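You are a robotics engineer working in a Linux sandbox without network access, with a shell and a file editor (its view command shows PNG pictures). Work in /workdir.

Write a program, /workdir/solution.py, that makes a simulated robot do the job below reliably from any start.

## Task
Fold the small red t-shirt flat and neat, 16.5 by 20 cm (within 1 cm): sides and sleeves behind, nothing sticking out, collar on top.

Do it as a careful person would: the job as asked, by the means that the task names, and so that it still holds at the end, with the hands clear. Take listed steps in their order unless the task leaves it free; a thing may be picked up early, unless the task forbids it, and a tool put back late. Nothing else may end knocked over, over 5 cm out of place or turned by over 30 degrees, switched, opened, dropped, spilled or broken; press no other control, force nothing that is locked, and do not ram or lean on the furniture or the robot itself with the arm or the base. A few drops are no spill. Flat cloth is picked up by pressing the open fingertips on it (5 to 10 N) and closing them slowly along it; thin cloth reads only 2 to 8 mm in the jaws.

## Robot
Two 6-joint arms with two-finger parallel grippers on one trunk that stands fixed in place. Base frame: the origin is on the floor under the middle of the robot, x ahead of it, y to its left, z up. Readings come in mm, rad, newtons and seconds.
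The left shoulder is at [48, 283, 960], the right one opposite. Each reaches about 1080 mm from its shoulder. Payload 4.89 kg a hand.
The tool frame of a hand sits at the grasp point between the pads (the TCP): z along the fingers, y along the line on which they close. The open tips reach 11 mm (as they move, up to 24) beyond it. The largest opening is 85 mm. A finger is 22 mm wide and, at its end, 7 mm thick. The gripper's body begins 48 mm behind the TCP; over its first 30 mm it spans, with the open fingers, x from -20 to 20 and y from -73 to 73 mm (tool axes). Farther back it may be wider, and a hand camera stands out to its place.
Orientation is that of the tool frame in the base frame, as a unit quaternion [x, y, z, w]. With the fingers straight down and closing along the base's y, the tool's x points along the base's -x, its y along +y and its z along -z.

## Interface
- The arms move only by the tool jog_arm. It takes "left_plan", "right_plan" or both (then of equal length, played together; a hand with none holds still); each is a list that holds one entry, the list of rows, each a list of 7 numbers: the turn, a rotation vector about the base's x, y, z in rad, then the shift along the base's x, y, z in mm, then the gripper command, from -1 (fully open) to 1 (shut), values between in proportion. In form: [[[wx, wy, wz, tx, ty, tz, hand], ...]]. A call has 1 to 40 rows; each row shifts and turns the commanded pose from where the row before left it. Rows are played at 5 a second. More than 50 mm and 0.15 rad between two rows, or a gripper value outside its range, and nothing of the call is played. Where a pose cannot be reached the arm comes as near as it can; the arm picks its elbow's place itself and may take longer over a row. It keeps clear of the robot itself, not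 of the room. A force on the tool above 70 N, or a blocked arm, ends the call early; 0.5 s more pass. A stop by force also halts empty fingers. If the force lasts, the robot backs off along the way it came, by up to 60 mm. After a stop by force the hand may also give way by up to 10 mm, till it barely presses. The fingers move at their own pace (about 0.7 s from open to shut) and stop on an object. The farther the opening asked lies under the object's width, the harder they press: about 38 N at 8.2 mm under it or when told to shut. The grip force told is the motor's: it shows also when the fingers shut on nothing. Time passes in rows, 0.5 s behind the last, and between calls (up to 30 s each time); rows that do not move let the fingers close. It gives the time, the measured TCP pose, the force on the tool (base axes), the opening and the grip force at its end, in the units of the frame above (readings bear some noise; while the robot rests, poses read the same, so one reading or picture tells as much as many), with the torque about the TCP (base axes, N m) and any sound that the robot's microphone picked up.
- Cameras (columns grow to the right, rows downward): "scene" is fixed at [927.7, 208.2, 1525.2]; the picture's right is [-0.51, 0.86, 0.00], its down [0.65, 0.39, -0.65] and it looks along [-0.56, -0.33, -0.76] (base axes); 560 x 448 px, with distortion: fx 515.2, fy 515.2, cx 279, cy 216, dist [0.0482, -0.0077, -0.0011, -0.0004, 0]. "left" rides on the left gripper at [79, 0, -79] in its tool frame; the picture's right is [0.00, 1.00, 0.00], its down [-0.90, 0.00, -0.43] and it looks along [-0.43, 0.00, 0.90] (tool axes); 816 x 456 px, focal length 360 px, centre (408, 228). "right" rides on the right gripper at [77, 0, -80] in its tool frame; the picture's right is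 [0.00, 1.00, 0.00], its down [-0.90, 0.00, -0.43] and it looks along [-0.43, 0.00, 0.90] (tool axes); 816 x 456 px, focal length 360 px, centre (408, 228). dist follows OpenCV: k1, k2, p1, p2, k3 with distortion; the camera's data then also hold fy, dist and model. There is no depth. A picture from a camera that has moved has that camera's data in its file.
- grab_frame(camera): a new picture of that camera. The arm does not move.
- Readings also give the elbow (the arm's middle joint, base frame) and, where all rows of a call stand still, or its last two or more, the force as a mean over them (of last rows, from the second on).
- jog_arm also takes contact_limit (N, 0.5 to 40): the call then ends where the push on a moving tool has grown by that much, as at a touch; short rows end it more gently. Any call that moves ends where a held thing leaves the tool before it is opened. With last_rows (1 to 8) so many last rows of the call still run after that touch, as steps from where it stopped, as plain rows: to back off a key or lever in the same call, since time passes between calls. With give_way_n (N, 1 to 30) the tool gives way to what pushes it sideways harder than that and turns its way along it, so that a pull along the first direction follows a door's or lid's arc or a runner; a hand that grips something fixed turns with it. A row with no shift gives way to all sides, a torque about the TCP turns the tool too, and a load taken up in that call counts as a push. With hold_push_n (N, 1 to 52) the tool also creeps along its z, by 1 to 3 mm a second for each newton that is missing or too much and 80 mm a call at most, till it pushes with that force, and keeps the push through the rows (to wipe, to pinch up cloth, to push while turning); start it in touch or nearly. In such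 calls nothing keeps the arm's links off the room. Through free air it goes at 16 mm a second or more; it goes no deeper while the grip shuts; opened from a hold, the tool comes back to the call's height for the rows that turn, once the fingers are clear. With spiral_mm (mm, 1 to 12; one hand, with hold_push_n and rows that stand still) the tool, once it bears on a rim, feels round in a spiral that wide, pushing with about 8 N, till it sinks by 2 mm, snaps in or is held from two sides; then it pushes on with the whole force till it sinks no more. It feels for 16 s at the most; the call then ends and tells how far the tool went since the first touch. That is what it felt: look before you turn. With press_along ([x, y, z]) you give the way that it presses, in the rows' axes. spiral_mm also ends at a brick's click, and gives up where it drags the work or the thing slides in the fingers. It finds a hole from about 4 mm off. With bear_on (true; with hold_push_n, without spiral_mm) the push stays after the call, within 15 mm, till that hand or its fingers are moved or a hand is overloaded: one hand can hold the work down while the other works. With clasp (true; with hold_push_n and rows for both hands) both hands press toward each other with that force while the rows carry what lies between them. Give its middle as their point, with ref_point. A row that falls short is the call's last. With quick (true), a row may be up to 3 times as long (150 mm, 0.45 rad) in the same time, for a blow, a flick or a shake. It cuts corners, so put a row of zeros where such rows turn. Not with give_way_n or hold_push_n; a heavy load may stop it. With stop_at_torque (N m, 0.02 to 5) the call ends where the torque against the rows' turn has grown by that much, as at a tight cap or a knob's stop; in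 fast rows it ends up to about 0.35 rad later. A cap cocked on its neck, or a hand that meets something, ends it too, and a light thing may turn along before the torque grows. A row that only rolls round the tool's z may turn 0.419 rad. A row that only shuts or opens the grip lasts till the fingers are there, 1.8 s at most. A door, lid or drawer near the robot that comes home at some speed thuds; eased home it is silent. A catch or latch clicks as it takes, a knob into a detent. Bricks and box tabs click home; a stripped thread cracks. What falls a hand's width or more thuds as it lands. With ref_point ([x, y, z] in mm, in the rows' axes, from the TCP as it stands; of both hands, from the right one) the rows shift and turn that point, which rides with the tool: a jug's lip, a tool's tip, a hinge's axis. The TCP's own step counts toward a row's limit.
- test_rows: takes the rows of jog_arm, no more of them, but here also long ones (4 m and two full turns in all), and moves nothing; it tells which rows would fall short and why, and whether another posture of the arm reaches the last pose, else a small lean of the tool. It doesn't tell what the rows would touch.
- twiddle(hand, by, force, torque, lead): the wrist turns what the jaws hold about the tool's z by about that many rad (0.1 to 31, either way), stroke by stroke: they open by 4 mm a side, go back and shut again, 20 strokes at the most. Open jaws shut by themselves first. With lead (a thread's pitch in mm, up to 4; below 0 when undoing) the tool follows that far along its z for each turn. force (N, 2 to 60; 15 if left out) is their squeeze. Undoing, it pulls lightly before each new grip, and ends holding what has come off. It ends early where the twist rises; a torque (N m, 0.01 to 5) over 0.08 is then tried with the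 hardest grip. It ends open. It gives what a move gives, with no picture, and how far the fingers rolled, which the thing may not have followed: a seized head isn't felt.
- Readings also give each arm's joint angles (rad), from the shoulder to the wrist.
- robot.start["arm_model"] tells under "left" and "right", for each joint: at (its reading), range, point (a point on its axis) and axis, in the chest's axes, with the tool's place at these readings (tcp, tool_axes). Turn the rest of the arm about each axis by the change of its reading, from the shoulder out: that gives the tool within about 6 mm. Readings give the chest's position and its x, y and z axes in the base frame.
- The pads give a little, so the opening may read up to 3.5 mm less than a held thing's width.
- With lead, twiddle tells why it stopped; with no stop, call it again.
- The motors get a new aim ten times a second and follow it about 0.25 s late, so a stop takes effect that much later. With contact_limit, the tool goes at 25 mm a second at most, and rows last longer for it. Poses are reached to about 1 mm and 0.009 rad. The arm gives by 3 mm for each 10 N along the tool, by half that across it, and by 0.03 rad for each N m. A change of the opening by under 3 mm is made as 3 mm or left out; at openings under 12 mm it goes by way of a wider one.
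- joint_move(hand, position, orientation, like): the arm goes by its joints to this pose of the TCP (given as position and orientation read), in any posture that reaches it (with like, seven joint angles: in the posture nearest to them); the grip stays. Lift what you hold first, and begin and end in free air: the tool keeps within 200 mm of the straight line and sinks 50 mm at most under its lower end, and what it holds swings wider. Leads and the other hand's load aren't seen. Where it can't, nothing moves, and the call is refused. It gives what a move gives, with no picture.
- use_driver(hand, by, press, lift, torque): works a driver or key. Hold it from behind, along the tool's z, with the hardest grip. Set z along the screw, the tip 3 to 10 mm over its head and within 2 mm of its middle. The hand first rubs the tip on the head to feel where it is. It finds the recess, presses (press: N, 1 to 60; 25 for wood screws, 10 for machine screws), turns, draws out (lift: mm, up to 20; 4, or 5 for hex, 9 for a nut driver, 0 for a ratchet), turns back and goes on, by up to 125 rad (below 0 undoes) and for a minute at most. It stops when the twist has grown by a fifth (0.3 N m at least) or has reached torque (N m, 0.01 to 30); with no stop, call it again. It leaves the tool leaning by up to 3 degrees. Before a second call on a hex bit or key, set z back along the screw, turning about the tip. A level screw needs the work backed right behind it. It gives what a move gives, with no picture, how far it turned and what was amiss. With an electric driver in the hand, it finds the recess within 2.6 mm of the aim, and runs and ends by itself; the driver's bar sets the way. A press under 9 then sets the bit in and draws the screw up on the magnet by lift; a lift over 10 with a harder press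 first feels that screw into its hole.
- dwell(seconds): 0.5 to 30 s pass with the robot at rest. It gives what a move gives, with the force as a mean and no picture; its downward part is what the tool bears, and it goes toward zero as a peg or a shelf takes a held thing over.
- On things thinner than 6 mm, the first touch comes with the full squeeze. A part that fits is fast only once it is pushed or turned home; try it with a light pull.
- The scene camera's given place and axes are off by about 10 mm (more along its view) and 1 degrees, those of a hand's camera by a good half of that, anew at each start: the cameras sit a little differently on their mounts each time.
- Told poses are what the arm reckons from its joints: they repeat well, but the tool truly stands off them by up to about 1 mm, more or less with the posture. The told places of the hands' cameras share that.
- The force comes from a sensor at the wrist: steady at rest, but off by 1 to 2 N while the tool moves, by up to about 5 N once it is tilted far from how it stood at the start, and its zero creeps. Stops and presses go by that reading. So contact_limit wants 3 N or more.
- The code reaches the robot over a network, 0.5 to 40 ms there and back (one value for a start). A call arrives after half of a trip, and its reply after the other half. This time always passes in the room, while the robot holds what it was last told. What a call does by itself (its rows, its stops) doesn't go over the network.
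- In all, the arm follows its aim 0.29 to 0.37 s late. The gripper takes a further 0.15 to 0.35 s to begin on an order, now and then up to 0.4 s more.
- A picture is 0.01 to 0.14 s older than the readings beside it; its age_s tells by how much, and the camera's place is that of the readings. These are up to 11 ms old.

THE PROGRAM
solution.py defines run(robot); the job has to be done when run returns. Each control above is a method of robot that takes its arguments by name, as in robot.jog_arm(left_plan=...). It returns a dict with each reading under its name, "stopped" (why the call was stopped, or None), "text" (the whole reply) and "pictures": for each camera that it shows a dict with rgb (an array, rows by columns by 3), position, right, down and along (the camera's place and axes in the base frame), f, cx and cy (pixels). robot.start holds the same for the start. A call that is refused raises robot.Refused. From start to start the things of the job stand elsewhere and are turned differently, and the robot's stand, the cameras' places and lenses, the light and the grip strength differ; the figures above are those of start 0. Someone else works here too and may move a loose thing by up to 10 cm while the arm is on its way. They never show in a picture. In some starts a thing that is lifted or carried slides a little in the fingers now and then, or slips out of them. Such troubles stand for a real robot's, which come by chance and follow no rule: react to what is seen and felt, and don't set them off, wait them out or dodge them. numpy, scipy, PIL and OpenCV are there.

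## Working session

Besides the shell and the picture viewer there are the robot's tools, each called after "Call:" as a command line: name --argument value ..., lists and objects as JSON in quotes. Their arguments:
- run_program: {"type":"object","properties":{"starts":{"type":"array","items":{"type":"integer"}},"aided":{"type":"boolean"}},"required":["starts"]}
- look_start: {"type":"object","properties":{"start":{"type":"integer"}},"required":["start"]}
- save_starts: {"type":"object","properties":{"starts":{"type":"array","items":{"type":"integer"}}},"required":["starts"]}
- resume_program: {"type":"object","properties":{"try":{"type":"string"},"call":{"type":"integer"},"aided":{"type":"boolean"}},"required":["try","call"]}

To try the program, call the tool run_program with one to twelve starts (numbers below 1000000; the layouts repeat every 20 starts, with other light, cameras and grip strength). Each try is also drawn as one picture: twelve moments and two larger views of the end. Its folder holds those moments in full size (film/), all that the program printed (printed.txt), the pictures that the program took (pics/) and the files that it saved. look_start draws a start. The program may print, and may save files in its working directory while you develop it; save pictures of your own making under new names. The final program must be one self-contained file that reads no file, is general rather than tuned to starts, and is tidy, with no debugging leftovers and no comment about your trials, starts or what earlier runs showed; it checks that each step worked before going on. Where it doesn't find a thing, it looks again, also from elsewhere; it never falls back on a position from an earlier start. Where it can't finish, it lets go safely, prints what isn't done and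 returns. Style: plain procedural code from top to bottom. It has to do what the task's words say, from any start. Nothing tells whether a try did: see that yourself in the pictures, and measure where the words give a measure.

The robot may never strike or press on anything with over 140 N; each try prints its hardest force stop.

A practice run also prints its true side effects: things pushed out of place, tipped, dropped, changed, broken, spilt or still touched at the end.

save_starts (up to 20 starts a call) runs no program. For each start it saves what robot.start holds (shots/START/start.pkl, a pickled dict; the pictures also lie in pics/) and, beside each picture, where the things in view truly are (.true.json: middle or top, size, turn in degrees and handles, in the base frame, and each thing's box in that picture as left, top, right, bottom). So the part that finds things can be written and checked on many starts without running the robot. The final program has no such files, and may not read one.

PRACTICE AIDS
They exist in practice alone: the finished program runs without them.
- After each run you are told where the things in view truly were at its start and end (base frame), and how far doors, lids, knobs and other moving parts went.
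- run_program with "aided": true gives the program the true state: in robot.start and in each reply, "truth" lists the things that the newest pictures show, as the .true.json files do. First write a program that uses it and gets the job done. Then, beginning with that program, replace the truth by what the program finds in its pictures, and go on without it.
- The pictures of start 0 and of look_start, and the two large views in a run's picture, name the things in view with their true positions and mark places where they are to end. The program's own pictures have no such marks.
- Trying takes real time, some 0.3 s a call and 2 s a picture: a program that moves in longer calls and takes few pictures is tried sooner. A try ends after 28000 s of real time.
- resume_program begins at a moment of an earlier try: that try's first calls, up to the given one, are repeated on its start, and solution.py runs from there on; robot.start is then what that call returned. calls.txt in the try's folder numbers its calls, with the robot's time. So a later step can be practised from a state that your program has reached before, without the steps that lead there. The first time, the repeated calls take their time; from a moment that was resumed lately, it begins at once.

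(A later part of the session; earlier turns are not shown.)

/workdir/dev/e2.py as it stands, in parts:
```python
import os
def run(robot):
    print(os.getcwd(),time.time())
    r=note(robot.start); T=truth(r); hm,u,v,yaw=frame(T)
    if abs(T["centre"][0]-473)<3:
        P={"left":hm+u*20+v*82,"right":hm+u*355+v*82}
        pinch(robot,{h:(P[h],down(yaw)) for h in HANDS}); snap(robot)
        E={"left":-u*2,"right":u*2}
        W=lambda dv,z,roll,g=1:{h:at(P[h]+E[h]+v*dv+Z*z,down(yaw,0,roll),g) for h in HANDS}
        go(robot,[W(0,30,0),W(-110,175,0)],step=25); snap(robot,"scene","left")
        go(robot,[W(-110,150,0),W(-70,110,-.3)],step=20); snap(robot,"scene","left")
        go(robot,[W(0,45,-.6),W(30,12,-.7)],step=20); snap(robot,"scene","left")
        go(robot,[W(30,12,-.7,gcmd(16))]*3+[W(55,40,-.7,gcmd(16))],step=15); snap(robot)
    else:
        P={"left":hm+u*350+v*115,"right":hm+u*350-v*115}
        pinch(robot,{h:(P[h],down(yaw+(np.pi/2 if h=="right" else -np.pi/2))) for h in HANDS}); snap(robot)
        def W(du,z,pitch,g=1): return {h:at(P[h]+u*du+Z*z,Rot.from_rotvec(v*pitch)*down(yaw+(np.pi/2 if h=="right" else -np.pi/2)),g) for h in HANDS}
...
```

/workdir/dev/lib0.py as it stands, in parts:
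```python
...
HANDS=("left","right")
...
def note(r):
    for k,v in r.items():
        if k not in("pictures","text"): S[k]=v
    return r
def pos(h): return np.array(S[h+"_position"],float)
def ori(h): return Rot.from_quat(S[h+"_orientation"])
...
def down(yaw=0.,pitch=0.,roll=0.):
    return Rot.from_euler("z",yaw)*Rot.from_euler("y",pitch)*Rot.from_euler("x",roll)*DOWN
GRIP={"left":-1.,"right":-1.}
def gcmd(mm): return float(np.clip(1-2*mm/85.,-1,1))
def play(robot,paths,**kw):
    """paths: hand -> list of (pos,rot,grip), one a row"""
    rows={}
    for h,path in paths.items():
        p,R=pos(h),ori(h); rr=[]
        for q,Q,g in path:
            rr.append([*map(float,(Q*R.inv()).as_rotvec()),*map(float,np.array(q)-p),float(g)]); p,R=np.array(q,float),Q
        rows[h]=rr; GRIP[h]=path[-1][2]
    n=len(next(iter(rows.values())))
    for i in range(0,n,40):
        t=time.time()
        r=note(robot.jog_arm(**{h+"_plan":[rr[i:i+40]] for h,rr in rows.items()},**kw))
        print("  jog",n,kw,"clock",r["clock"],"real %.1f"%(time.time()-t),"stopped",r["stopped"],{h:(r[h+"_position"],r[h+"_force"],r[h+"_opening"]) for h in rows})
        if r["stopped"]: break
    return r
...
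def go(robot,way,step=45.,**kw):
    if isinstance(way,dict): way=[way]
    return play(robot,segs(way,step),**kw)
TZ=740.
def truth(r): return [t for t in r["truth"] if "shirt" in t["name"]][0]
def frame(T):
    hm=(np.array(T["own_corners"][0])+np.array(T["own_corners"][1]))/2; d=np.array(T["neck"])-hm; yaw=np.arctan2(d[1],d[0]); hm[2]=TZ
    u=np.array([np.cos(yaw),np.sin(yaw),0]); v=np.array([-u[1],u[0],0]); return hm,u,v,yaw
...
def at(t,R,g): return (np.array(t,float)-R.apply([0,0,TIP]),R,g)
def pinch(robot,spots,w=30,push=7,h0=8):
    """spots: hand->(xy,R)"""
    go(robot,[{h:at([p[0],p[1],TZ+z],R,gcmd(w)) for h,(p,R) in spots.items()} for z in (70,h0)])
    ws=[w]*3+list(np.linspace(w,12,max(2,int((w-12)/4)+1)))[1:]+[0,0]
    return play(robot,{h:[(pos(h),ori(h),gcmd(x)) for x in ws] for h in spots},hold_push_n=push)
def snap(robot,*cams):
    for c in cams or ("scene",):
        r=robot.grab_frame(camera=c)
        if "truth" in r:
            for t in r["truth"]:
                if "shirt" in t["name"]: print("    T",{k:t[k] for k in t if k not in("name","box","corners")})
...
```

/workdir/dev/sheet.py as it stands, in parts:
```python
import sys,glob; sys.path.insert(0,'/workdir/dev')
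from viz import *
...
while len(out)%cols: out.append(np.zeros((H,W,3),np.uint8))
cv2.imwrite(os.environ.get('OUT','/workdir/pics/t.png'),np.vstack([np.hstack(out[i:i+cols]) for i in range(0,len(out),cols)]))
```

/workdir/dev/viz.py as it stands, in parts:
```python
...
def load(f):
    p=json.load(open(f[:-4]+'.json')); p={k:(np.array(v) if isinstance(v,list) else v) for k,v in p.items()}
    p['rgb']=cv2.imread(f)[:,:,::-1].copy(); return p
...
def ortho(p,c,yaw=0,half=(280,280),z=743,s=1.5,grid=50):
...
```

Call:
run_program --starts '[2]' --aided true

```text
start 2: the program ran to its end; ended at 0 s after 7 calls; force stops 0; side effects: none; picture: runs/005_start2/film.png
truly, at the start (base frame, mm): small red t-shirt middle [473.0, -41.0, 742.0], its own corners (two of the hem, then the upper outer ends) [[264.0, 104.0, 742.0], [272.0, -197.0, 742.0], [580.0, -268.0, 743.0], [567.0, 192.0, 743.0]], the middle of its top edge [653.0, -36.0, 742.0], 100% lying open; yellow gumdrop middle [950.0, -185.0, 750.0], turned 0.0 degrees; red gumdrop middle [1005.0, -185.0, 750.0], turned 0.0 degrees; gingerbread side middle [1010.0, -108.0, 775.0], turned 0.0 degrees; gingerbread side middle [1010.0, -63.0, 775.0], turned 0.0 degrees; door gable middle [1010.0, -19.0, 792.0], turned 0.0 degrees; wall rack middle [1010.0, -40.0, 747.0], turned 0.0 degrees
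truly, at the end (base frame, mm): small red t-shirt middle [473.0, -41.0, 742.0], its own corners (two of the hem, then the upper outer ends) [[264.0, 104.0, 742.0], [272.0, -197.0, 742.0], [580.0, -268.0, 743.0], [567.0, 192.0, 743.0]], the middle of its top edge [653.0, -36.0, 742.0], 100% lying open; yellow gumdrop middle [950.0, -185.0, 750.0], turned 0.0 degrees; red gumdrop middle [1005.0, -185.0, 750.0], turned 0.0 degrees; gingerbread side middle [1010.0, -108.0, 775.0], turned 0.0 degrees; gingerbread side middle [1010.0, -63.0, 775.0], turned 0.0 degrees; door gable middle [1010.0, -19.0, 792.0], turned 0.0 degrees; wall rack middle [1010.0, -40.0, 747.0], turned 0.0 degrees
side near=left tilt=0.7 | left hand would fall short: row 5, 6 (row 5: the arm would meet the robot's body; short by 33.0 mm and 0.0 rad; another posture of the arm reaches the last pose) | ['stopped', 'text', 'left hand would fall short', 'truth', 'pictures'] 0.6
side near=left tilt=0.35 | every row is in reach | ['stopped', 'text', 'every row is in reach', 'truth', 'pictures'] 0.5
side near=right tilt=0.7 | every row is in reach | ['stopped', 'text', 'every row is in reach', 'truth', 'pictures'] 0.4
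side near=right tilt=0.35 | every row is in reach | ['stopped', 'text', 'every row is in reach', 'truth', 'pictures'] 0.4
half 65 | every row is in reach | ['stopped', 'text', 'every row is in reach', 'truth', 'pictures'] 0.4
half 55 | every row is in reach | ['stopped', 'text', 'every row is in reach', 'truth', 'pictures'] 0.4
half 45 | every row is in reach | ['stopped', 'text', 'every row is in reach', 'truth', 'pictures'] 0.3
```

```bash
cd /workdir; python3 - <<'EOF'
s=open('dev/lib0.py').read()
s=s.replace('''        if r["stopped"]: break''','''        extra=[l for l in r["text"].split("\\n") if not l.startswith(("left_","right_","clock","chest","left joints","right joints"))]
        if extra: print("     !!",extra)
        if r["stopped"]: break''')
s+='''
import os
def start_no(): return int(os.getcwd().split("start")[-1].split("_")[0])
def look_pose(c,yaw,pitch,dist,g=-1):
    R=down(yaw,pitch); cam=np.array([c[0],c[1],TZ])-R.apply([-.43,0,.903])*dist
    return (cam-R.apply([79,0,-79]),R,g)
def test(robot,way,label):
    rows={}
    for h in way[0]:
        p,R=pos(h),ori(h); rr=[]
        for w in way:
            q,Q,g=w[h]; rr.append([*map(float,(Q*R.inv()).as_rotvec()),*map(float,np.array(q)-p),float(g)]); p,R=np.array(q,float),Q
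        rows[h+"_plan"]=[rr]
    try: r=robot.test_rows(**rows); print(label,"|",r["text"])
    except robot.Refused as e: print(label,"refused",e)
'''
open('dev/lib0.py','w').write(s)
EOF
cat > dev/e4.py <<'EOF'
VAR={2:dict(tilt=.6,w=30),8:dict(tilt=.3,w=30),6:dict(tilt=0.,w=30),13:dict(tilt=.5,w=22),15:dict(tilt=.5,w=40),9:dict(tilt=.5,w=30)}
PARK={"left":([450,400,1000],down(),-1),"right":([450,-400,1000],down(),-1)}
def view(robot,c,yaw):
    go(robot,[{h:([*pos(h)[:2],max(pos(h)[2],880)],ori(h),GRIP[h]) for h in HANDS},{"left":(pos("left")+[0,60,150],down(yaw),-1),"right":PARK["right"]},{"left":look_pose(c+[40,0,0],yaw,.44,420),"right":PARK["right"]}])
    snap(robot,"left","scene"); 
def side(robot,hm,u,v,yaw,s,V,drag):
    near,far=("right","left") if s>0 else ("left","right")
    P={near:hm+u*20+v*82*s,far:hm+u*352+v*82*s}; E={near:-u*2,far:u*2}; t=V["tilt"]; w=V["w"]
    go(robot,{h:at(P[h]+Z*200,down(yaw),gcmd(w)) for h in HANDS})
    pinch(robot,{h:(P[h],down(yaw)) for h in HANDS},w=w,h0=4)
    W=lambda dv,z,roll,g=1:{h:at(P[h]+E[h]+v*dv*s+Z*z,down(yaw,0,-roll*s),g) for h in HANDS}
    k=w/2-3
    go(robot,[W(-k,35,0),W(-45,95,0),W(-95,140,0),W(-155,152-k*.5,0)],step=25); snap(robot,"scene",near)
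    go(robot,[W(-125,130,0),W(-k+drag-25,35,t*.8),W(-k+drag,10,t)],step=20)
    out=v*s*np.sin(t)+Z*np.cos(t)
    go(robot,[W(-k+drag,10,t,gcmd(18))]*3+[{h:(p+out*40,R,g) for h,(p,R,g) in W(-k+drag,10,t,gcmd(18)).items()}],step=15)
def run(robot):
    V=VAR[start_no()%20]; print(V,time.time())
    r=note(robot.start); T=truth(r); hm,u,v,yaw=frame(T); c=hm+u*200
    go(robot,{"left":look_pose(c+u*50,yaw,.44,470),"right":PARK["right"]}); snap(robot,"left")
    go(robot,{"left":look_pose(c,-1.3,.1,470)}); snap(robot,"left")
    go(robot,{"left":look_pose(c,1.3,.4,430)}); snap(robot,"left")
    go(robot,{"left":look_pose(c+u*50,yaw,.44,470)})
    side(robot,hm,u,v,yaw,1,V,10); view(robot,c,yaw)
    T=truth(robot.grab_frame(camera="scene"))
    A=np.array([[0,-150.7],[305.6,-230.3],[385,0]]); B=np.array([T["own_corners"][1],T["own_corners"][2],T["neck"]])[:,:2]
    a,b=A-A.mean(0),B-B.mean(0); yaw=np.arctan2((a[:,0]*b[:,1]-a[:,1]*b[:,0]).sum(),(a*b).sum())
    u=np.array([np.cos(yaw),np.sin(yaw),0]); v=np.array([-u[1],u[0],0]); hm=np.array([*B.mean(0),TZ])-u*A.mean(0)[0]-v*A.mean(0)[1]
    side(robot,hm,u,v,yaw,-1,V,0); view(robot,c,yaw)
    T=truth(robot.grab_frame(camera="scene")); hm=np.array([*T["neck"][:2],TZ])-u*385
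    P={"left":hm+u*195+v*58,"right":hm+u*195-v*58}; RR={h:down(yaw+(np.pi/2 if h=="right" else -np.pi/2)) for h in HANDS}; t=V["tilt"]; w=V["w"]+6; k=w/2-3
    go(robot,[{"left":at(P["left"]+v*100+Z*200,RR["left"],gcmd(w)),"right":at(P["right"]-v*100+Z*200,RR["right"],gcmd(w))}])
    pinch(robot,{h:(P[h],RR[h]) for h in HANDS},w=w,h0=8); snap(robot,"scene")
    def W(du,z,pitch,g=1): return {h:at(P[h]+u*du+Z*z,Rot.from_rotvec(-v*pitch)*RR[h],g) for h in HANDS}
    go(robot,[W(k,35,0),W(55,120,0),W(120,180,0),W(190,200,0)],step=25); snap(robot,"scene","left","right")
    go(robot,[W(160,172,0),W(90,105,t*.4)],step=20); snap(robot,"scene","left")
    go(robot,[W(k+20,40,t*.8),W(k-5,16,t)],step=20)
    out=-u*np.sin(t)+Z*np.cos(t)
    go(robot,[W(k-5,16,t,gcmd(24))]*3+[{h:(p+out*40,R,g) for h,(p,R,g) in W(k-5,16,t,gcmd(24)).items()}],step=15)
    go(robot,[{h:(pos(h)+Z*100,ori(h),GRIP[h]) for h in HANDS},{h:(pos(h)+Z*150+v*(120 if h=="left" else -120),RR[h],-1) for h in HANDS}])
    c=hm+u*300
    go(robot,{"left":look_pose(c,yaw,.44,300),"right":PARK["right"]}); snap(robot,"left","scene")
    go(robot,{"left":look_pose(c,yaw-1.3,-.5,260)}); snap(robot,"left")
    print(time.time())
EOF
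cat dev/lib0.py dev/e4.py > solution.py
```

```text
(no output)
```

Call:
run_program --starts '[2,8,6,13,15,9]' --aided true

```text
start 2: the program ran to its end; ended at 96 s after 50 calls; force stops 0; side effects: none; picture: runs/006_start2/film.png
truly, at the start (base frame, mm): small red t-shirt middle [473.0, -41.0, 742.0], its own corners (two of the hem, then the upper outer ends) [[264.0, 104.0, 742.0], [272.0, -197.0, 742.0], [580.0, -268.0, 743.0], [567.0, 192.0, 743.0]], the middle of its top edge [653.0, -36.0, 742.0], 100% lying open; yellow gumdrop middle [950.0, -185.0, 750.0], turned 0.0 degrees; red gumdrop middle [1005.0, -185.0, 750.0], turned 0.0 degrees; gingerbread side middle [1010.0, -108.0, 775.0], turned 0.0 degrees; gingerbread side middle [1010.0, -63.0, 775.0], turned 0.0 degrees; door gable middle [1010.0, -19.0, 792.0], turned 0.0 degrees; wall rack middle [1010.0, -40.0, 747.0], turned 0.0 degrees
truly, at the end (base frame, mm): small red t-shirt middle [533.0, -26.0, 756.0], its own corners (two of the hem, then the upper outer ends) [[604.0, 5.0, 746.0], [586.0, -86.0, 746.0], [596.0, 4.0, 757.0], [580.0, -45.0, 751.0]], the middle of its top edge [633.0, -19.0, 742.0], 29% lying open
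 759.0], [654.0, 9.0, 809.0], [639.0, -47.0, 801.0]], 'lies_open': 0.12, 'neck': [678.0, -18.0, 764.0]}
    T {'centre': [644.0, -22.0, 856.0], 'top_z': 951.0, 'own_corners': [[627.0, 8.0, 760.0], [632.0, -70.0, 759.0], [651.0, 9.0, 809.0], [636.0, -47.0, 801.0]], 'lies_open': 0.12, 'neck': [674.0, -19.0, 764.0]}
    T {'centre': [643.0, -22.0, 856.0], 'top_z': 950.0, 'own_corners': [[624.0, 8.0, 760.0], [628.0, -69.0, 759.0], [650.0, 9.0, 809.0], [634.0, -47.0, 801.0]], 'lies_open': 0.12, 'neck': [672.0, -19.0, 763.0]}
  jog 8 {} clock 82.8 real 90.0 stopped None {'left': ([536.6, 38.8, 868.7], [0.4, 0.4, 0.7], 6.0), 'right': ([540.3, -77.2, 868.3], [2.2, 1.2, 2.0], 4.7)}
    T {'centre': [565.0, -26.0, 781.0], 'top_z': 858.0, 'own_corners': [[607.0, 7.0, 746.0], [597.0, -82.0, 744.0], [602.0, 5.0, 752.0], [585.0, -43.0, 754.0]], 'lies_open': 0.21, 'neck': [656.0, -23.0, 742.0]}
    T {'centre': [565.0, -26.0, 781.0], 'top_z': 858.0, 'own_corners': [[607.0, 7.0, 746.0], [597.0, -82.0, 744.0], [602.0, 5.0, 752.0], [585.0, -43.0, 754.0]], 'lies_open': 0.21, 'neck': [656.0, -23.0, 742.0]}
  jog 7 {} clock 85.0 real 80.7 stopped None {'left': ([448.5, 36.6, 776.5], [0.8, 0.3, 3.7], 5.2), 'right': ([452.2, -79.4, 776.0], [-0.9, 1.5, 3.1], 4.4)}
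  jog 6 {} clock 86.8 real 30.5 stopped None {'left': ([426.4, 35.8, 807.5], [0.6, 0.4, 1.5], 23.9), 'right': ([429.2, -80.1, 808.4], [-0.4, 1.1, 2.0], 24.4)}
  jog 8 {} clock 89.1 real 2.7 stopped None {'left': ([422.9, 156.0, 958.1], [-0.3, 0.0, -0.4], 85.3), 'right': ([432.4, -200.5, 959.3], [-0.9, 0.9, 1.2], 85.3)}
  jog 13 {} clock 92.3 real 3.7 stopped None {'left': ([596.0, -17.8, 934.0], [-1.3, -0.5, -0.4], 85.3), 'right': ([451.1, -399.4, 999.2], [-0.9, 0.9, -0.3], 85.3)}
    T {'centre': [533.0, -26.0, 756.0], 'top_z': 780.0, 'own_corners': [[604.0, 5.0, 746.0], [586.0, -86.0, 746.0], [596.0, 4.0, 757.0], [580.0, -45.0, 751.0]], 'lies_open': 0.29, 'neck': [633.0, -19.0, 742.0]}
    T {'centre': [533.0, -26.0, 756.0], 'top_z': 780.0, 'own_corners': [[604.0, 5.0, 746.0], [586.0, -86.0, 746.0], [596.0, 4.0, 757.0], [580.0, -45.0, 751.0]], 'lies_open': 0.29, 'neck': [633.0, -19.0, 742.0]}
  jog 13 {} clock 95.7 real 3.1 stopped None {'left': ([528.6, 81.9, 861.8], [0.4, 0.1, 0.9], 85.3)}
    T {'centre': [533.0, -26.0, 756.0], 'top_z': 780.0, 'own_corners': [[604.0, 5.0, 746.0], [586.0, -86.0, 746.0], [596.0, 4.0, 757.0], [580.0, -45.0, 751.0]], 'lies_open': 0.29, 'neck': [633.0, -19.0, 742.0]}
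1798260906.3256857

start 8: the program ran to its end; ended at 99 s after 50 calls; force stops 0; side effects: none; picture: runs/006_start8/film.png
truly, at the start (base frame, mm): small red t-shirt middle [500.0, -15.0, 742.0], its own corners (two of the hem, then the upper outer ends) [[305.0, 149.0, 742.0], [286.0, -151.0, 742.0], [586.0, -251.0, 743.0], [615.0, 209.0, 743.0]], the middle of its top edge [680.0, -26.0, 742.0], 100% lying open
truly, at the end (base frame, mm): small red t-shirt middle [569.0, -3.0, 752.0], its own corners (two of the hem, then the upper outer ends) [[652.0, 31.0, 745.0], [634.0, -75.0, 744.0], [622.0, 27.0, 756.0], [624.0, -23.0, 745.0]], the middle of its top edge [670.0, -2.0, 742.0], 30% lying open
758.0], [689.0, 20.0, 810.0], [666.0, -31.0, 796.0]], 'lies_open': 0.12, 'neck': [705.0, -8.0, 760.0]}
    T {'centre': [674.0, -11.0, 853.0], 'top_z': 949.0, 'own_corners': [[658.0, 23.0, 756.0], [660.0, -65.0, 758.0], [686.0, 20.0, 809.0], [663.0, -31.0, 796.0]], 'lies_open': 0.12, 'neck': [701.0, -8.0, 759.0]}
    T {'centre': [672.0, -11.0, 853.0], 'top_z': 949.0, 'own_corners': [[655.0, 23.0, 757.0], [656.0, -65.0, 758.0], [684.0, 20.0, 809.0], [660.0, -31.0, 796.0]], 'lies_open': 0.12, 'neck': [697.0, -8.0, 758.0]}
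  jog 7 {} clock 85.3 real 95.5 stopped None {'left': ([576.0, 56.8, 869.2], [-1.0, -0.1, -0.6], 6.1), 'right': ([569.2, -58.7, 869.0], [0.2, 0.1, 0.1], 4.6)}
    T {'centre': [603.0, -5.0, 779.0], 'top_z': 857.0, 'own_corners': [[660.0, 23.0, 749.0], [651.0, -70.0, 745.0], [632.0, 24.0, 759.0], [628.0, -22.0, 745.0]], 'lies_open': 0.23, 'neck': [698.0, -7.0, 742.0]}
    T {'centre': [602.0, -5.0, 779.0], 'top_z': 857.0, 'own_corners': [[660.0, 23.0, 749.0], [651.0, -70.0, 744.0], [632.0, 24.0, 759.0], [628.0, -22.0, 745.0]], 'lies_open': 0.23, 'neck': [698.0, -7.0, 742.0]}
  jog 7 {} clock 87.5 real 97.0 stopped None {'left': ([491.5, 62.2, 779.3], [0.5, -2.0, 1.4], 4.6), 'right': ([485.1, -53.1, 779.8], [0.6, 0.1, 0.5], 4.2)}
  jog 6 {} clock 89.4 real 23.7 stopped None {'left': ([480.8, 63.0, 816.0], [-0.3, -1.5, -0.6], 23.6), 'right': ([473.4, -53.5, 816.0], [0.1, 0.1, -0.7], 23.9)}
  jog 6 {} clock 92.0 real 2.3 stopped None {'left': ([487.7, 182.8, 966.3], [-0.2, -0.1, -0.7], 84.7), 'right': ([465.4, -172.9, 966.4], [0.0, 0.3, 0.3], 85.1)}
  jog 13 {} clock 95.3 real 4.6 stopped None {'left': ([626.5, -4.7, 935.4], [-0.3, 1.7, 0.2], 84.7), 'right': ([449.9, -400.5, 999.9], [0.3, 0.4, 0.0], 85.1)}
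    T {'centre': [569.0, -3.0, 752.0], 'top_z': 773.0, 'own_corners': [[652.0, 31.0, 745.0], [634.0, -75.0, 744.0], [622.0, 27.0, 756.0], [624.0, -23.0, 745.0]], 'lies_open': 0.3, 'neck': [670.0, -2.0, 742.0]}
    T {'centre': [569.0, -3.0, 752.0], 'top_z': 773.0, 'own_corners': [[652.0, 31.0, 745.0], [634.0, -75.0, 744.0], [622.0, 27.0, 756.0], [624.0, -23.0, 745.0]], 'lies_open': 0.3, 'neck': [670.0, -2.0, 742.0]}
  jog 13 {} clock 98.7 real 2.6 stopped None {'left': ([568.3, 99.4, 861.4], [-1.0, 0.0, 0.4], 84.7)}
    T {'centre': [569.0, -3.0, 752.0], 'top_z': 773.0, 'own_corners': [[652.0, 31.0, 745.0], [634.0, -75.0, 744.0], [622.0, 27.0, 756.0], [624.0, -23.0, 745.0]], 'lies_open': 0.3, 'neck': [670.0, -2.0, 742.0]}
1798260910.9199834

start 6: the program ran to its end; ended at 95 s after 50 calls; force stops 0; side effects: none; picture: runs/006_start6/film.png
truly, at the start (base frame, mm): small red t-shirt middle [487.0, 9.0, 742.0], its own corners (two of the hem, then the upper outer ends) [[294.0, 175.0, 742.0], [271.0, -125.0, 742.0], [570.0, -228.0, 743.0], [605.0, 231.0, 743.0]], the middle of its top edge [666.0, -4.0, 742.0], 100% lying open; yellow gumdrop middle [950.0, -185.0, 750.0], turned 0.0 degrees; red gumdrop middle [1005.0, -185.0, 750.0], turned 0.0 degrees
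truly, at the end (base frame, mm): small red t-shirt middle [543.0, 19.0, 755.0], its own corners (two of the hem, then the upper outer ends) [[622.0, 44.0, 746.0], [559.0, -93.0, 757.0], [607.0, 42.0, 754.0], [582.0, -9.0, 743.0]], the middle of its top edge [653.0, 19.0, 742.0], 31% lying open
51.0, 761.0], [676.0, 37.0, 810.0], [652.0, -20.0, 805.0]], 'lies_open': 0.13, 'neck': [699.0, 11.0, 767.0]}
    T {'centre': [662.0, 9.0, 857.0], 'top_z': 952.0, 'own_corners': [[648.0, 42.0, 760.0], [641.0, -50.0, 761.0], [673.0, 37.0, 810.0], [649.0, -19.0, 805.0]], 'lies_open': 0.13, 'neck': [696.0, 11.0, 766.0]}
    T {'centre': [660.0, 9.0, 857.0], 'top_z': 952.0, 'own_corners': [[644.0, 42.0, 761.0], [639.0, -50.0, 761.0], [671.0, 38.0, 809.0], [646.0, -19.0, 806.0]], 'lies_open': 0.13, 'neck': [692.0, 11.0, 765.0]}
  jog 7 {} clock 82.2 real 32.4 stopped None {'left': ([566.1, 81.4, 868.6], [-0.2, -0.1, -0.6], 6.2), 'right': ([557.9, -34.7, 868.8], [0.1, 0.6, 0.6], 6.2)}
    T {'centre': [577.0, 16.0, 781.0], 'top_z': 859.0, 'own_corners': [[625.0, 43.0, 745.0], [572.0, -95.0, 757.0], [618.0, 38.0, 748.0], [585.0, -6.0, 744.0]], 'lies_open': 0.25, 'neck': [673.0, 13.0, 742.0]}
    T {'centre': [577.0, 16.0, 781.0], 'top_z': 859.0, 'own_corners': [[625.0, 43.0, 745.0], [572.0, -95.0, 757.0], [618.0, 38.0, 748.0], [585.0, -6.0, 744.0]], 'lies_open': 0.25, 'neck': [673.0, 13.0, 742.0]}
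  jog 7 {} clock 84.3 real 42.7 stopped None {'left': ([487.0, 86.5, 780.3], [0.2, 0.6, 0.8], 6.2), 'right': ([478.9, -29.3, 780.8], [1.3, 0.7, 3.5], 6.2)}
  jog 6 {} clock 86.1 real 34.9 stopped None {'left': ([487.6, 86.3, 820.3], [-0.2, 0.2, -0.2], 23.8), 'right': ([477.1, -29.4, 818.6], [0.0, -0.1, -0.1], 24.6)}
  jog 6 {} clock 88.6 real 4.3 stopped None {'left': ([496.7, 206.4, 970.0], [0.6, 0.1, -0.4], 84.6), 'right': ([468.2, -149.4, 968.7], [0.2, 0.3, 0.3], 85.0)}
  jog 13 {} clock 91.9 real 5.0 stopped None {'left': ([613.6, 19.1, 934.8], [-0.9, 1.2, -2.3], 84.6), 'right': ([449.2, -400.0, 999.4], [0.2, 0.7, -0.1], 85.0)}
    T {'centre': [543.0, 19.0, 755.0], 'top_z': 782.0, 'own_corners': [[622.0, 44.0, 746.0], [559.0, -93.0, 757.0], [607.0, 42.0, 754.0], [582.0, -9.0, 743.0]], 'lies_open': 0.31, 'neck': [653.0, 19.0, 742.0]}
    T {'centre': [543.0, 19.0, 755.0], 'top_z': 782.0, 'own_corners': [[622.0, 44.0, 746.0], [559.0, -93.0, 757.0], [607.0, 42.0, 754.0], [582.0, -9.0, 743.0]], 'lies_open': 0.31, 'neck': [653.0, 19.0, 742.0]}
  jog 13 {} clock 95.2 real 3.8 stopped None {'left': ([557.6, 122.9, 861.2], [-1.2, 0.1, 0.6], 84.6)}
    T {'centre': [543.0, 19.0, 755.0], 'top_z': 782.0, 'own_corners': [[622.0, 44.0, 746.0], [559.0, -93.0, 757.0], [607.0, 42.0, 754.0], [582.0, -9.0, 743.0]], 'lies_open': 0.31, 'neck': [653.0, 19.0, 742.0]}
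1798260771.3014605

start 13: the program ran to its end; ended at 98 s after 50 calls; force stops 0; side effects: none; picture: runs/006_start13/film.png
truly, at the start (base frame, mm): small red t-shirt middle [465.0, -23.0, 742.0], its own corners (two of the hem, then the upper outer ends) [[246.0, 107.0, 742.0], [276.0, -193.0, 743.0], [588.0, -241.0, 743.0], [542.0, 217.0, 743.0]], the middle of its top edge [644.0, -4.0, 742.0], 100% lying open
truly, at the end (base frame, mm): small red t-shirt middle [532.0, -1.0, 755.0], its own corners (two of the hem, then the upper outer ends) [[615.0, 62.0, 744.0], [590.0, -60.0, 744.0], [578.0, 29.0, 755.0], [587.0, -10.0, 744.0]], the middle of its top edge [634.0, 1.0, 742.0], 29% lying open
-43.0, 760.0], [650.0, 37.0, 808.0], [631.0, -12.0, 792.0]], 'lies_open': 0.12, 'neck': [676.0, 3.0, 756.0]}
    T {'centre': [639.0, 7.0, 851.0], 'top_z': 949.0, 'own_corners': [[620.0, 56.0, 752.0], [630.0, -44.0, 761.0], [647.0, 37.0, 808.0], [628.0, -13.0, 792.0]], 'lies_open': 0.12, 'neck': [670.0, 2.0, 755.0]}
    T {'centre': [637.0, 7.0, 851.0], 'top_z': 949.0, 'own_corners': [[615.0, 55.0, 752.0], [627.0, -45.0, 761.0], [645.0, 36.0, 808.0], [625.0, -13.0, 792.0]], 'lies_open': 0.12, 'neck': [665.0, 2.0, 755.0]}
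  jog 8 {} clock 84.0 real 99.5 stopped None {'left': ([528.9, 60.6, 868.5], [0.9, 0.6, 0.6], 3.2), 'right': ([540.6, -54.8, 869.8], [0.0, -0.2, -0.3], 4.8)}
    T {'centre': [563.0, 1.0, 778.0], 'top_z': 857.0, 'own_corners': [[624.0, 56.0, 742.0], [593.0, -59.0, 744.0], [592.0, 27.0, 751.0], [589.0, -10.0, 743.0]], 'lies_open': 0.24, 'neck': [661.0, 0.0, 742.0]}
    T {'centre': [563.0, 1.0, 778.0], 'top_z': 857.0, 'own_corners': [[624.0, 56.0, 742.0], [593.0, -59.0, 744.0], [592.0, 27.0, 751.0], [589.0, -10.0, 743.0]], 'lies_open': 0.24, 'neck': [661.0, 0.0, 742.0]}
  jog 7 {} clock 86.3 real 51.0 stopped None {'left': ([438.9, 52.3, 777.9], [1.3, 0.1, 0.8], 3.2), 'right': ([449.7, -64.2, 777.6], [-0.4, 0.3, -0.5], 4.4)}
  jog 6 {} clock 88.3 real 15.4 stopped None {'left': ([419.1, 49.8, 811.3], [0.9, 0.0, -0.2], 24.4), 'right': ([431.5, -65.9, 811.7], [-1.2, 0.9, -1.6], 24.4)}
  jog 7 {} clock 91.0 real 3.1 stopped None {'left': ([407.4, 169.0, 961.5], [-0.2, -0.4, 0.4], 85.1), 'right': ([442.7, -185.3, 961.8], [0.0, -0.4, -0.2], 84.9)}
  jog 13 {} clock 94.3 real 4.6 stopped None {'left': ([590.6, 7.5, 935.6], [-0.8, -0.5, 0.0], 85.1), 'right': ([450.9, -399.8, 998.4], [-0.1, -0.3, 0.1], 84.9)}
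    T {'centre': [532.0, -1.0, 755.0], 'top_z': 779.0, 'own_corners': [[615.0, 62.0, 744.0], [590.0, -60.0, 744.0], [578.0, 29.0, 755.0], [587.0, -10.0, 744.0]], 'lies_open': 0.29, 'neck': [634.0, 1.0, 742.0]}
    T {'centre': [532.0, -1.0, 755.0], 'top_z': 779.0, 'own_corners': [[615.0, 62.0, 744.0], [590.0, -60.0, 744.0], [578.0, 29.0, 755.0], [587.0, -10.0, 744.0]], 'lies_open': 0.29, 'neck': [634.0, 1.0, 742.0]}
  jog 13 {} clock 97.7 real 4.9 stopped None {'left': ([517.0, 101.4, 861.4], [0.2, -1.4, -0.4], 85.1)}
    T {'centre': [532.0, -1.0, 755.0], 'top_z': 779.0, 'own_corners': [[615.0, 62.0, 744.0], [590.0, -60.0, 744.0], [578.0, 29.0, 755.0], [587.0, -10.0, 744.0]], 'lies_open': 0.29, 'neck': [634.0, 1.0, 742.0]}
1798260943.4756112

start 15: the program ran to its end; ended at 115 s after 50 calls; force stops 0; side effects: none; picture: runs/006_start15/film.png
truly, at the start (base frame, mm): small red t-shirt middle [465.0, -25.0, 742.0], its own corners (two of the hem, then the upper outer ends) [[276.0, 146.0, 742.0], [246.0, -154.0, 742.0], [542.0, -264.0, 743.0], [588.0, 194.0, 743.0]], the middle of its top edge [644.0, -43.0, 742.0], 100% lying open
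truly, at the end (base frame, mm): small red t-shirt middle [527.0, -15.0, 756.0], its own corners (two of the hem, then the upper outer ends) [[593.0, 8.0, 745.0], [573.0, -68.0, 745.0], [579.0, 22.0, 758.0], [551.0, -61.0, 750.0]], the middle of its top edge [637.0, -27.0, 742.0], 28% lying open
], [626.0, -63.0, 820.0]], 'lies_open': 0.11, 'neck': [665.0, -29.0, 765.0]}
    T {'centre': [638.0, -26.0, 864.0], 'top_z': 959.0, 'own_corners': [[621.0, 9.0, 769.0], [617.0, -65.0, 775.0], [650.0, 17.0, 830.0], [623.0, -63.0, 821.0]], 'lies_open': 0.11, 'neck': [660.0, -28.0, 764.0]}
    T {'centre': [637.0, -25.0, 864.0], 'top_z': 959.0, 'own_corners': [[616.0, 9.0, 770.0], [613.0, -66.0, 775.0], [648.0, 17.0, 830.0], [621.0, -63.0, 821.0]], 'lies_open': 0.11, 'neck': [657.0, -28.0, 764.0]}
  jog 8 {} clock 100.4 real 54.2 stopped None {'left': ([543.2, 39.7, 868.9], [0.7, -0.3, -1.0], 6.8), 'right': ([532.1, -75.8, 868.5], [-1.2, -0.8, -0.1], 6.8)}
    T {'centre': [556.0, -18.0, 784.0], 'top_z': 866.0, 'own_corners': [[595.0, 6.0, 744.0], [573.0, -68.0, 744.0], [586.0, 20.0, 756.0], [551.0, -59.0, 755.0]], 'lies_open': 0.2, 'neck': [648.0, -28.0, 742.0]}
    T {'centre': [556.0, -18.0, 784.0], 'top_z': 866.0, 'own_corners': [[595.0, 6.0, 744.0], [573.0, -68.0, 744.0], [586.0, 20.0, 756.0], [551.0, -59.0, 755.0]], 'lies_open': 0.2, 'neck': [648.0, -28.0, 742.0]}
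  jog 7 {} clock 103.4 real 55.9 stopped None {'left': ([462.0, 47.7, 777.0], [1.2, -1.2, -0.5], 6.8), 'right': ([451.5, -68.0, 777.0], [-0.6, -1.4, 1.1], 6.8)}
  jog 6 {} clock 105.2 real 25.7 stopped None {'left': ([442.2, 48.3, 811.3], [1.3, -1.0, -2.6], 23.9), 'right': ([431.4, -66.7, 811.6], [-1.2, -1.7, -0.1], 23.6)}
  jog 7 {} clock 107.3 real 2.7 stopped None {'left': ([453.2, 168.1, 961.8], [-0.1, -0.3, -0.2], 85.2), 'right': ([420.0, -186.0, 961.7], [-0.4, -0.2, -0.1], 85.2)}
  jog 13 {} clock 111.4 real 6.1 stopped None {'left': ([594.0, -22.4, 934.3], [-1.5, 1.7, 2.2], 85.2), 'right': ([450.3, -400.2, 999.0], [-0.7, 0.4, -0.1], 85.2)}
    T {'centre': [527.0, -15.0, 756.0], 'top_z': 782.0, 'own_corners': [[593.0, 8.0, 745.0], [573.0, -68.0, 745.0], [579.0, 22.0, 758.0], [551.0, -61.0, 750.0]], 'lies_open': 0.28, 'neck': [637.0, -27.0, 742.0]}
    T {'centre': [527.0, -15.0, 756.0], 'top_z': 782.0, 'own_corners': [[593.0, 8.0, 745.0], [573.0, -68.0, 745.0], [579.0, 22.0, 758.0], [551.0, -61.0, 750.0]], 'lies_open': 0.28, 'neck': [637.0, -27.0, 742.0]}
  jog 13 {} clock 114.8 real 3.6 stopped None {'left': ([538.9, 81.7, 862.3], [-0.1, -1.0, -1.6], 85.2)}
    T {'centre': [527.0, -15.0, 756.0], 'top_z': 782.0, 'own_corners': [[593.0, 8.0, 745.0], [573.0, -68.0, 745.0], [579.0, 22.0, 758.0], [551.0, -61.0, 750.0]], 'lies_open': 0.28, 'neck': [637.0, -27.0, 742.0]}
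1798260854.3811824

start 9: the program ran to its end; ended at 95 s after 50 calls; force stops 0; side effects: none; picture: runs/006_start9/film.png
truly, at the start (base frame, mm): small red t-shirt middle [480.0, -66.0, 742.0], its own corners (two of the hem, then the upper outer ends) [[262.0, 65.0, 742.0], [290.0, -234.0, 742.0], [602.0, -285.0, 743.0], [559.0, 173.0, 743.0]], the middle of its top edge [659.0, -49.0, 742.0], 100% lying open
truly, at the end (base frame, mm): small red t-shirt middle [541.0, -37.0, 756.0], its own corners (two of the hem, then the upper outer ends) [[615.0, 61.0, 747.0], [607.0, -103.0, 744.0], [588.0, -18.0, 749.0], [613.0, -17.0, 741.0]], the middle of its top edge [638.0, -26.0, 742.0], 29% lying open
 810.0], [640.0, -11.0, 767.0]], 'lies_open': 0.15, 'neck': [684.0, -24.0, 767.0]}
    T {'centre': [651.0, -26.0, 853.0], 'top_z': 950.0, 'own_corners': [[624.0, 64.0, 753.0], [645.0, -77.0, 760.0], [657.0, -6.0, 810.0], [640.0, -11.0, 767.0]], 'lies_open': 0.15, 'neck': [684.0, -24.0, 767.0]}
    T {'centre': [651.0, -26.0, 853.0], 'top_z': 950.0, 'own_corners': [[623.0, 64.0, 753.0], [644.0, -77.0, 760.0], [656.0, -6.0, 809.0], [638.0, -11.0, 767.0]], 'lies_open': 0.15, 'neck': [683.0, -25.0, 767.0]}
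  jog 8 {} clock 81.6 real 30.2 stopped None {'left': ([539.6, 20.7, 869.1], [0.7, 0.7, -0.5], 3.5), 'right': ([551.6, -95.0, 869.2], [1.1, 1.4, 0.3], 6.8)}
    T {'centre': [571.0, -35.0, 779.0], 'top_z': 858.0, 'own_corners': [[621.0, 58.0, 747.0], [609.0, -102.0, 744.0], [591.0, -21.0, 748.0], [614.0, -20.0, 741.0]], 'lies_open': 0.24, 'neck': [661.0, -28.0, 742.0]}
    T {'centre': [571.0, -35.0, 779.0], 'top_z': 858.0, 'own_corners': [[621.0, 58.0, 747.0], [609.0, -102.0, 744.0], [591.0, -21.0, 748.0], [614.0, -20.0, 741.0]], 'lies_open': 0.24, 'neck': [661.0, -28.0, 742.0]}
  jog 7 {} clock 83.7 real 37.2 stopped None {'left': ([453.9, 12.6, 777.0], [1.0, 1.0, 1.0], 3.5), 'right': ([465.0, -103.0, 777.4], [0.9, 1.4, 0.8], 6.4)}
  jog 6 {} clock 85.6 real 21.7 stopped None {'left': ([434.2, 10.8, 811.9], [0.4, 1.5, -0.5], 23.5), 'right': ([446.1, -105.4, 811.9], [1.5, 1.5, 0.0], 24.4)}
  jog 7 {} clock 88.3 real 3.0 stopped None {'left': ([421.6, 129.7, 962.5], [0.5, 0.2, -0.7], 85.1), 'right': ([458.0, -224.2, 961.8], [0.2, 0.6, 0.1], 85.1)}
  jog 13 {} clock 91.6 real 4.9 stopped None {'left': ([602.4, -31.7, 934.6], [-0.6, 0.4, -0.8], 85.1), 'right': ([451.0, -399.8, 999.5], [0.7, 0.1, 0.0], 85.1)}
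    T {'centre': [541.0, -37.0, 756.0], 'top_z': 781.0, 'own_corners': [[615.0, 61.0, 747.0], [607.0, -103.0, 744.0], [588.0, -18.0, 749.0], [613.0, -17.0, 741.0]], 'lies_open': 0.29, 'neck': [638.0, -26.0, 742.0]}
    T {'centre': [541.0, -37.0, 756.0], 'top_z': 781.0, 'own_corners': [[615.0, 61.0, 747.0], [607.0, -103.0, 744.0], [588.0, -18.0, 749.0], [613.0, -17.0, 741.0]], 'lies_open': 0.29, 'neck': [638.0, -26.0, 742.0]}
  jog 13 {} clock 94.9 real 5.8 stopped None {'left': ([529.0, 62.2, 860.6], [0.0, 0.9, 0.4], 85.1)}
    T {'centre': [541.0, -37.0, 756.0], 'top_z': 781.0, 'own_corners': [[615.0, 61.0, 747.0], [607.0, -103.0, 744.0], [588.0, -18.0, 749.0], [613.0, -17.0, 741.0]], 'lies_open': 0.29, 'neck': [638.0, -26.0, 742.0]}
1798260715.3978765
```

```bash
cd /workdir; ls runs/006_start2/pics/*.png | xargs -n1 basename | tr '\n' ' '; grep -h '!!' runs/006*/printed.txt | sort | uniq -c; cat > dev/stages.py <<'EOF'
import sys,glob; sys.path.insert(0,'/workdir/dev')
from viz import *
# stages.py "glob of runs" idx1,idx2..: ortho of hand pictures, centred on the red
runs=sorted(glob.glob(sys.argv[1])); rows=[]
def red(im):
    b,g,r=[im[...,i].astype(float) for i in range(3)]
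    m=((r>1.6*g)&(r>1.6*b)&(r>40)).astype(np.uint8); n,l,st,_=cv2.connectedComponentsWithStats(m)
    return (l==1+np.argmax(st[1:,4])).astype(np.uint8)
S=float(os.environ.get('S',1.0)); HX=int(os.environ.get('HX',215)); HY=int(os.environ.get('HY',130)); ZZ=float(os.environ.get('ZZ',746))
for name in sys.argv[2].split(','):
    row=[]
    for d in runs:
        fs=sorted(glob.glob(d+'/pics/*left.png')+glob.glob(d+'/pics/*right.png')); f=fs[int(name)] if name[0]=='-' else glob.glob(f'{d}/pics/{name}*.png')[0]
        p=load(f); im=ortho(p,(520,0),0,(400,400),ZZ,1,0); m=red(im)
        (cx,cy),(w,h),a=cv2.minAreaRect(cv2.findNonZero(m)); a=(a+45)%90-45
        im=ortho(p,(920-cy,400-cx),-np.radians(a),(HX,HY),ZZ,S,0)
        im=np.clip(im*(150/np.median(im[...,2][red(im)>0])),0,255).astype(np.uint8)
        row.append(cv2.putText(im,f"{d.split('start')[-1]} {min(w,h):.0f}x{max(w,h):.0f}",(4,16),0,.55,(255,0,0),2))
    rows.append(row)
C=int(os.environ.get('C',len(runs))); al=sum(rows,[])
while len(al)%C: al.append(al[0]*0)
cv2.imwrite(os.environ.get('OUT','/workdir/pics/t.png'),np.vstack([np.hstack(al[i:i+C]) for i in range(0,len(al),C)]))
EOF
```

```text
000_left.png 000_right.png 000_scene.png 002_left.png 005_left.png 007_left.png 015_scene.png 016_right.png 021_left.png 022_scene.png 023_scene.png 029_scene.png 030_left.png 035_left.png 036_scene.png 037_scene.png 043_scene.png 045_scene.png 046_left.png 047_right.png 049_scene.png 050_left.png 056_left.png 057_scene.png 059_left.png 
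```

```bash
cd /workdir; HY=170 C=4 python3 dev/stages.py "runs/006_*" 021,035;  OUT=pics/t2.png S=1.9 HX=125 HY=120 C=3 ZZ=760 python3 dev/stages.py "runs/006_*" 056; OUT=pics/t3.png python3 dev/sheet.py runs/006_start8 scene,left,right 4 15
```

```text
Traceback (most recent call last):
  File "/workdir/dev/stages.py", line 13, in <module>
    fs=sorted(glob.glob(d+'/pics/*left.png')+glob.glob(d+'/pics/*right.png')); f=fs[int(name)] if name[0]=='-' else glob.glob(f'{d}/pics/{name}*.png')[0]
                                                                                                                    ~~~~~~~~~~~~~~~~~~~~~~~~~~~~~~~~~~^^^
IndexError: list index out of range
Traceback (most recent call last):
  File "/workdir/dev/stages.py", line 13, in <module>
    fs=sorted(glob.glob(d+'/pics/*left.png')+glob.glob(d+'/pics/*right.png')); f=fs[int(name)] if name[0]=='-' else glob.glob(f'{d}/pics/{name}*.png')[0]
                                                                                                                    ~~~~~~~~~~~~~~~~~~~~~~~~~~~~~~~~~~^^^
IndexError: list index out of range
```

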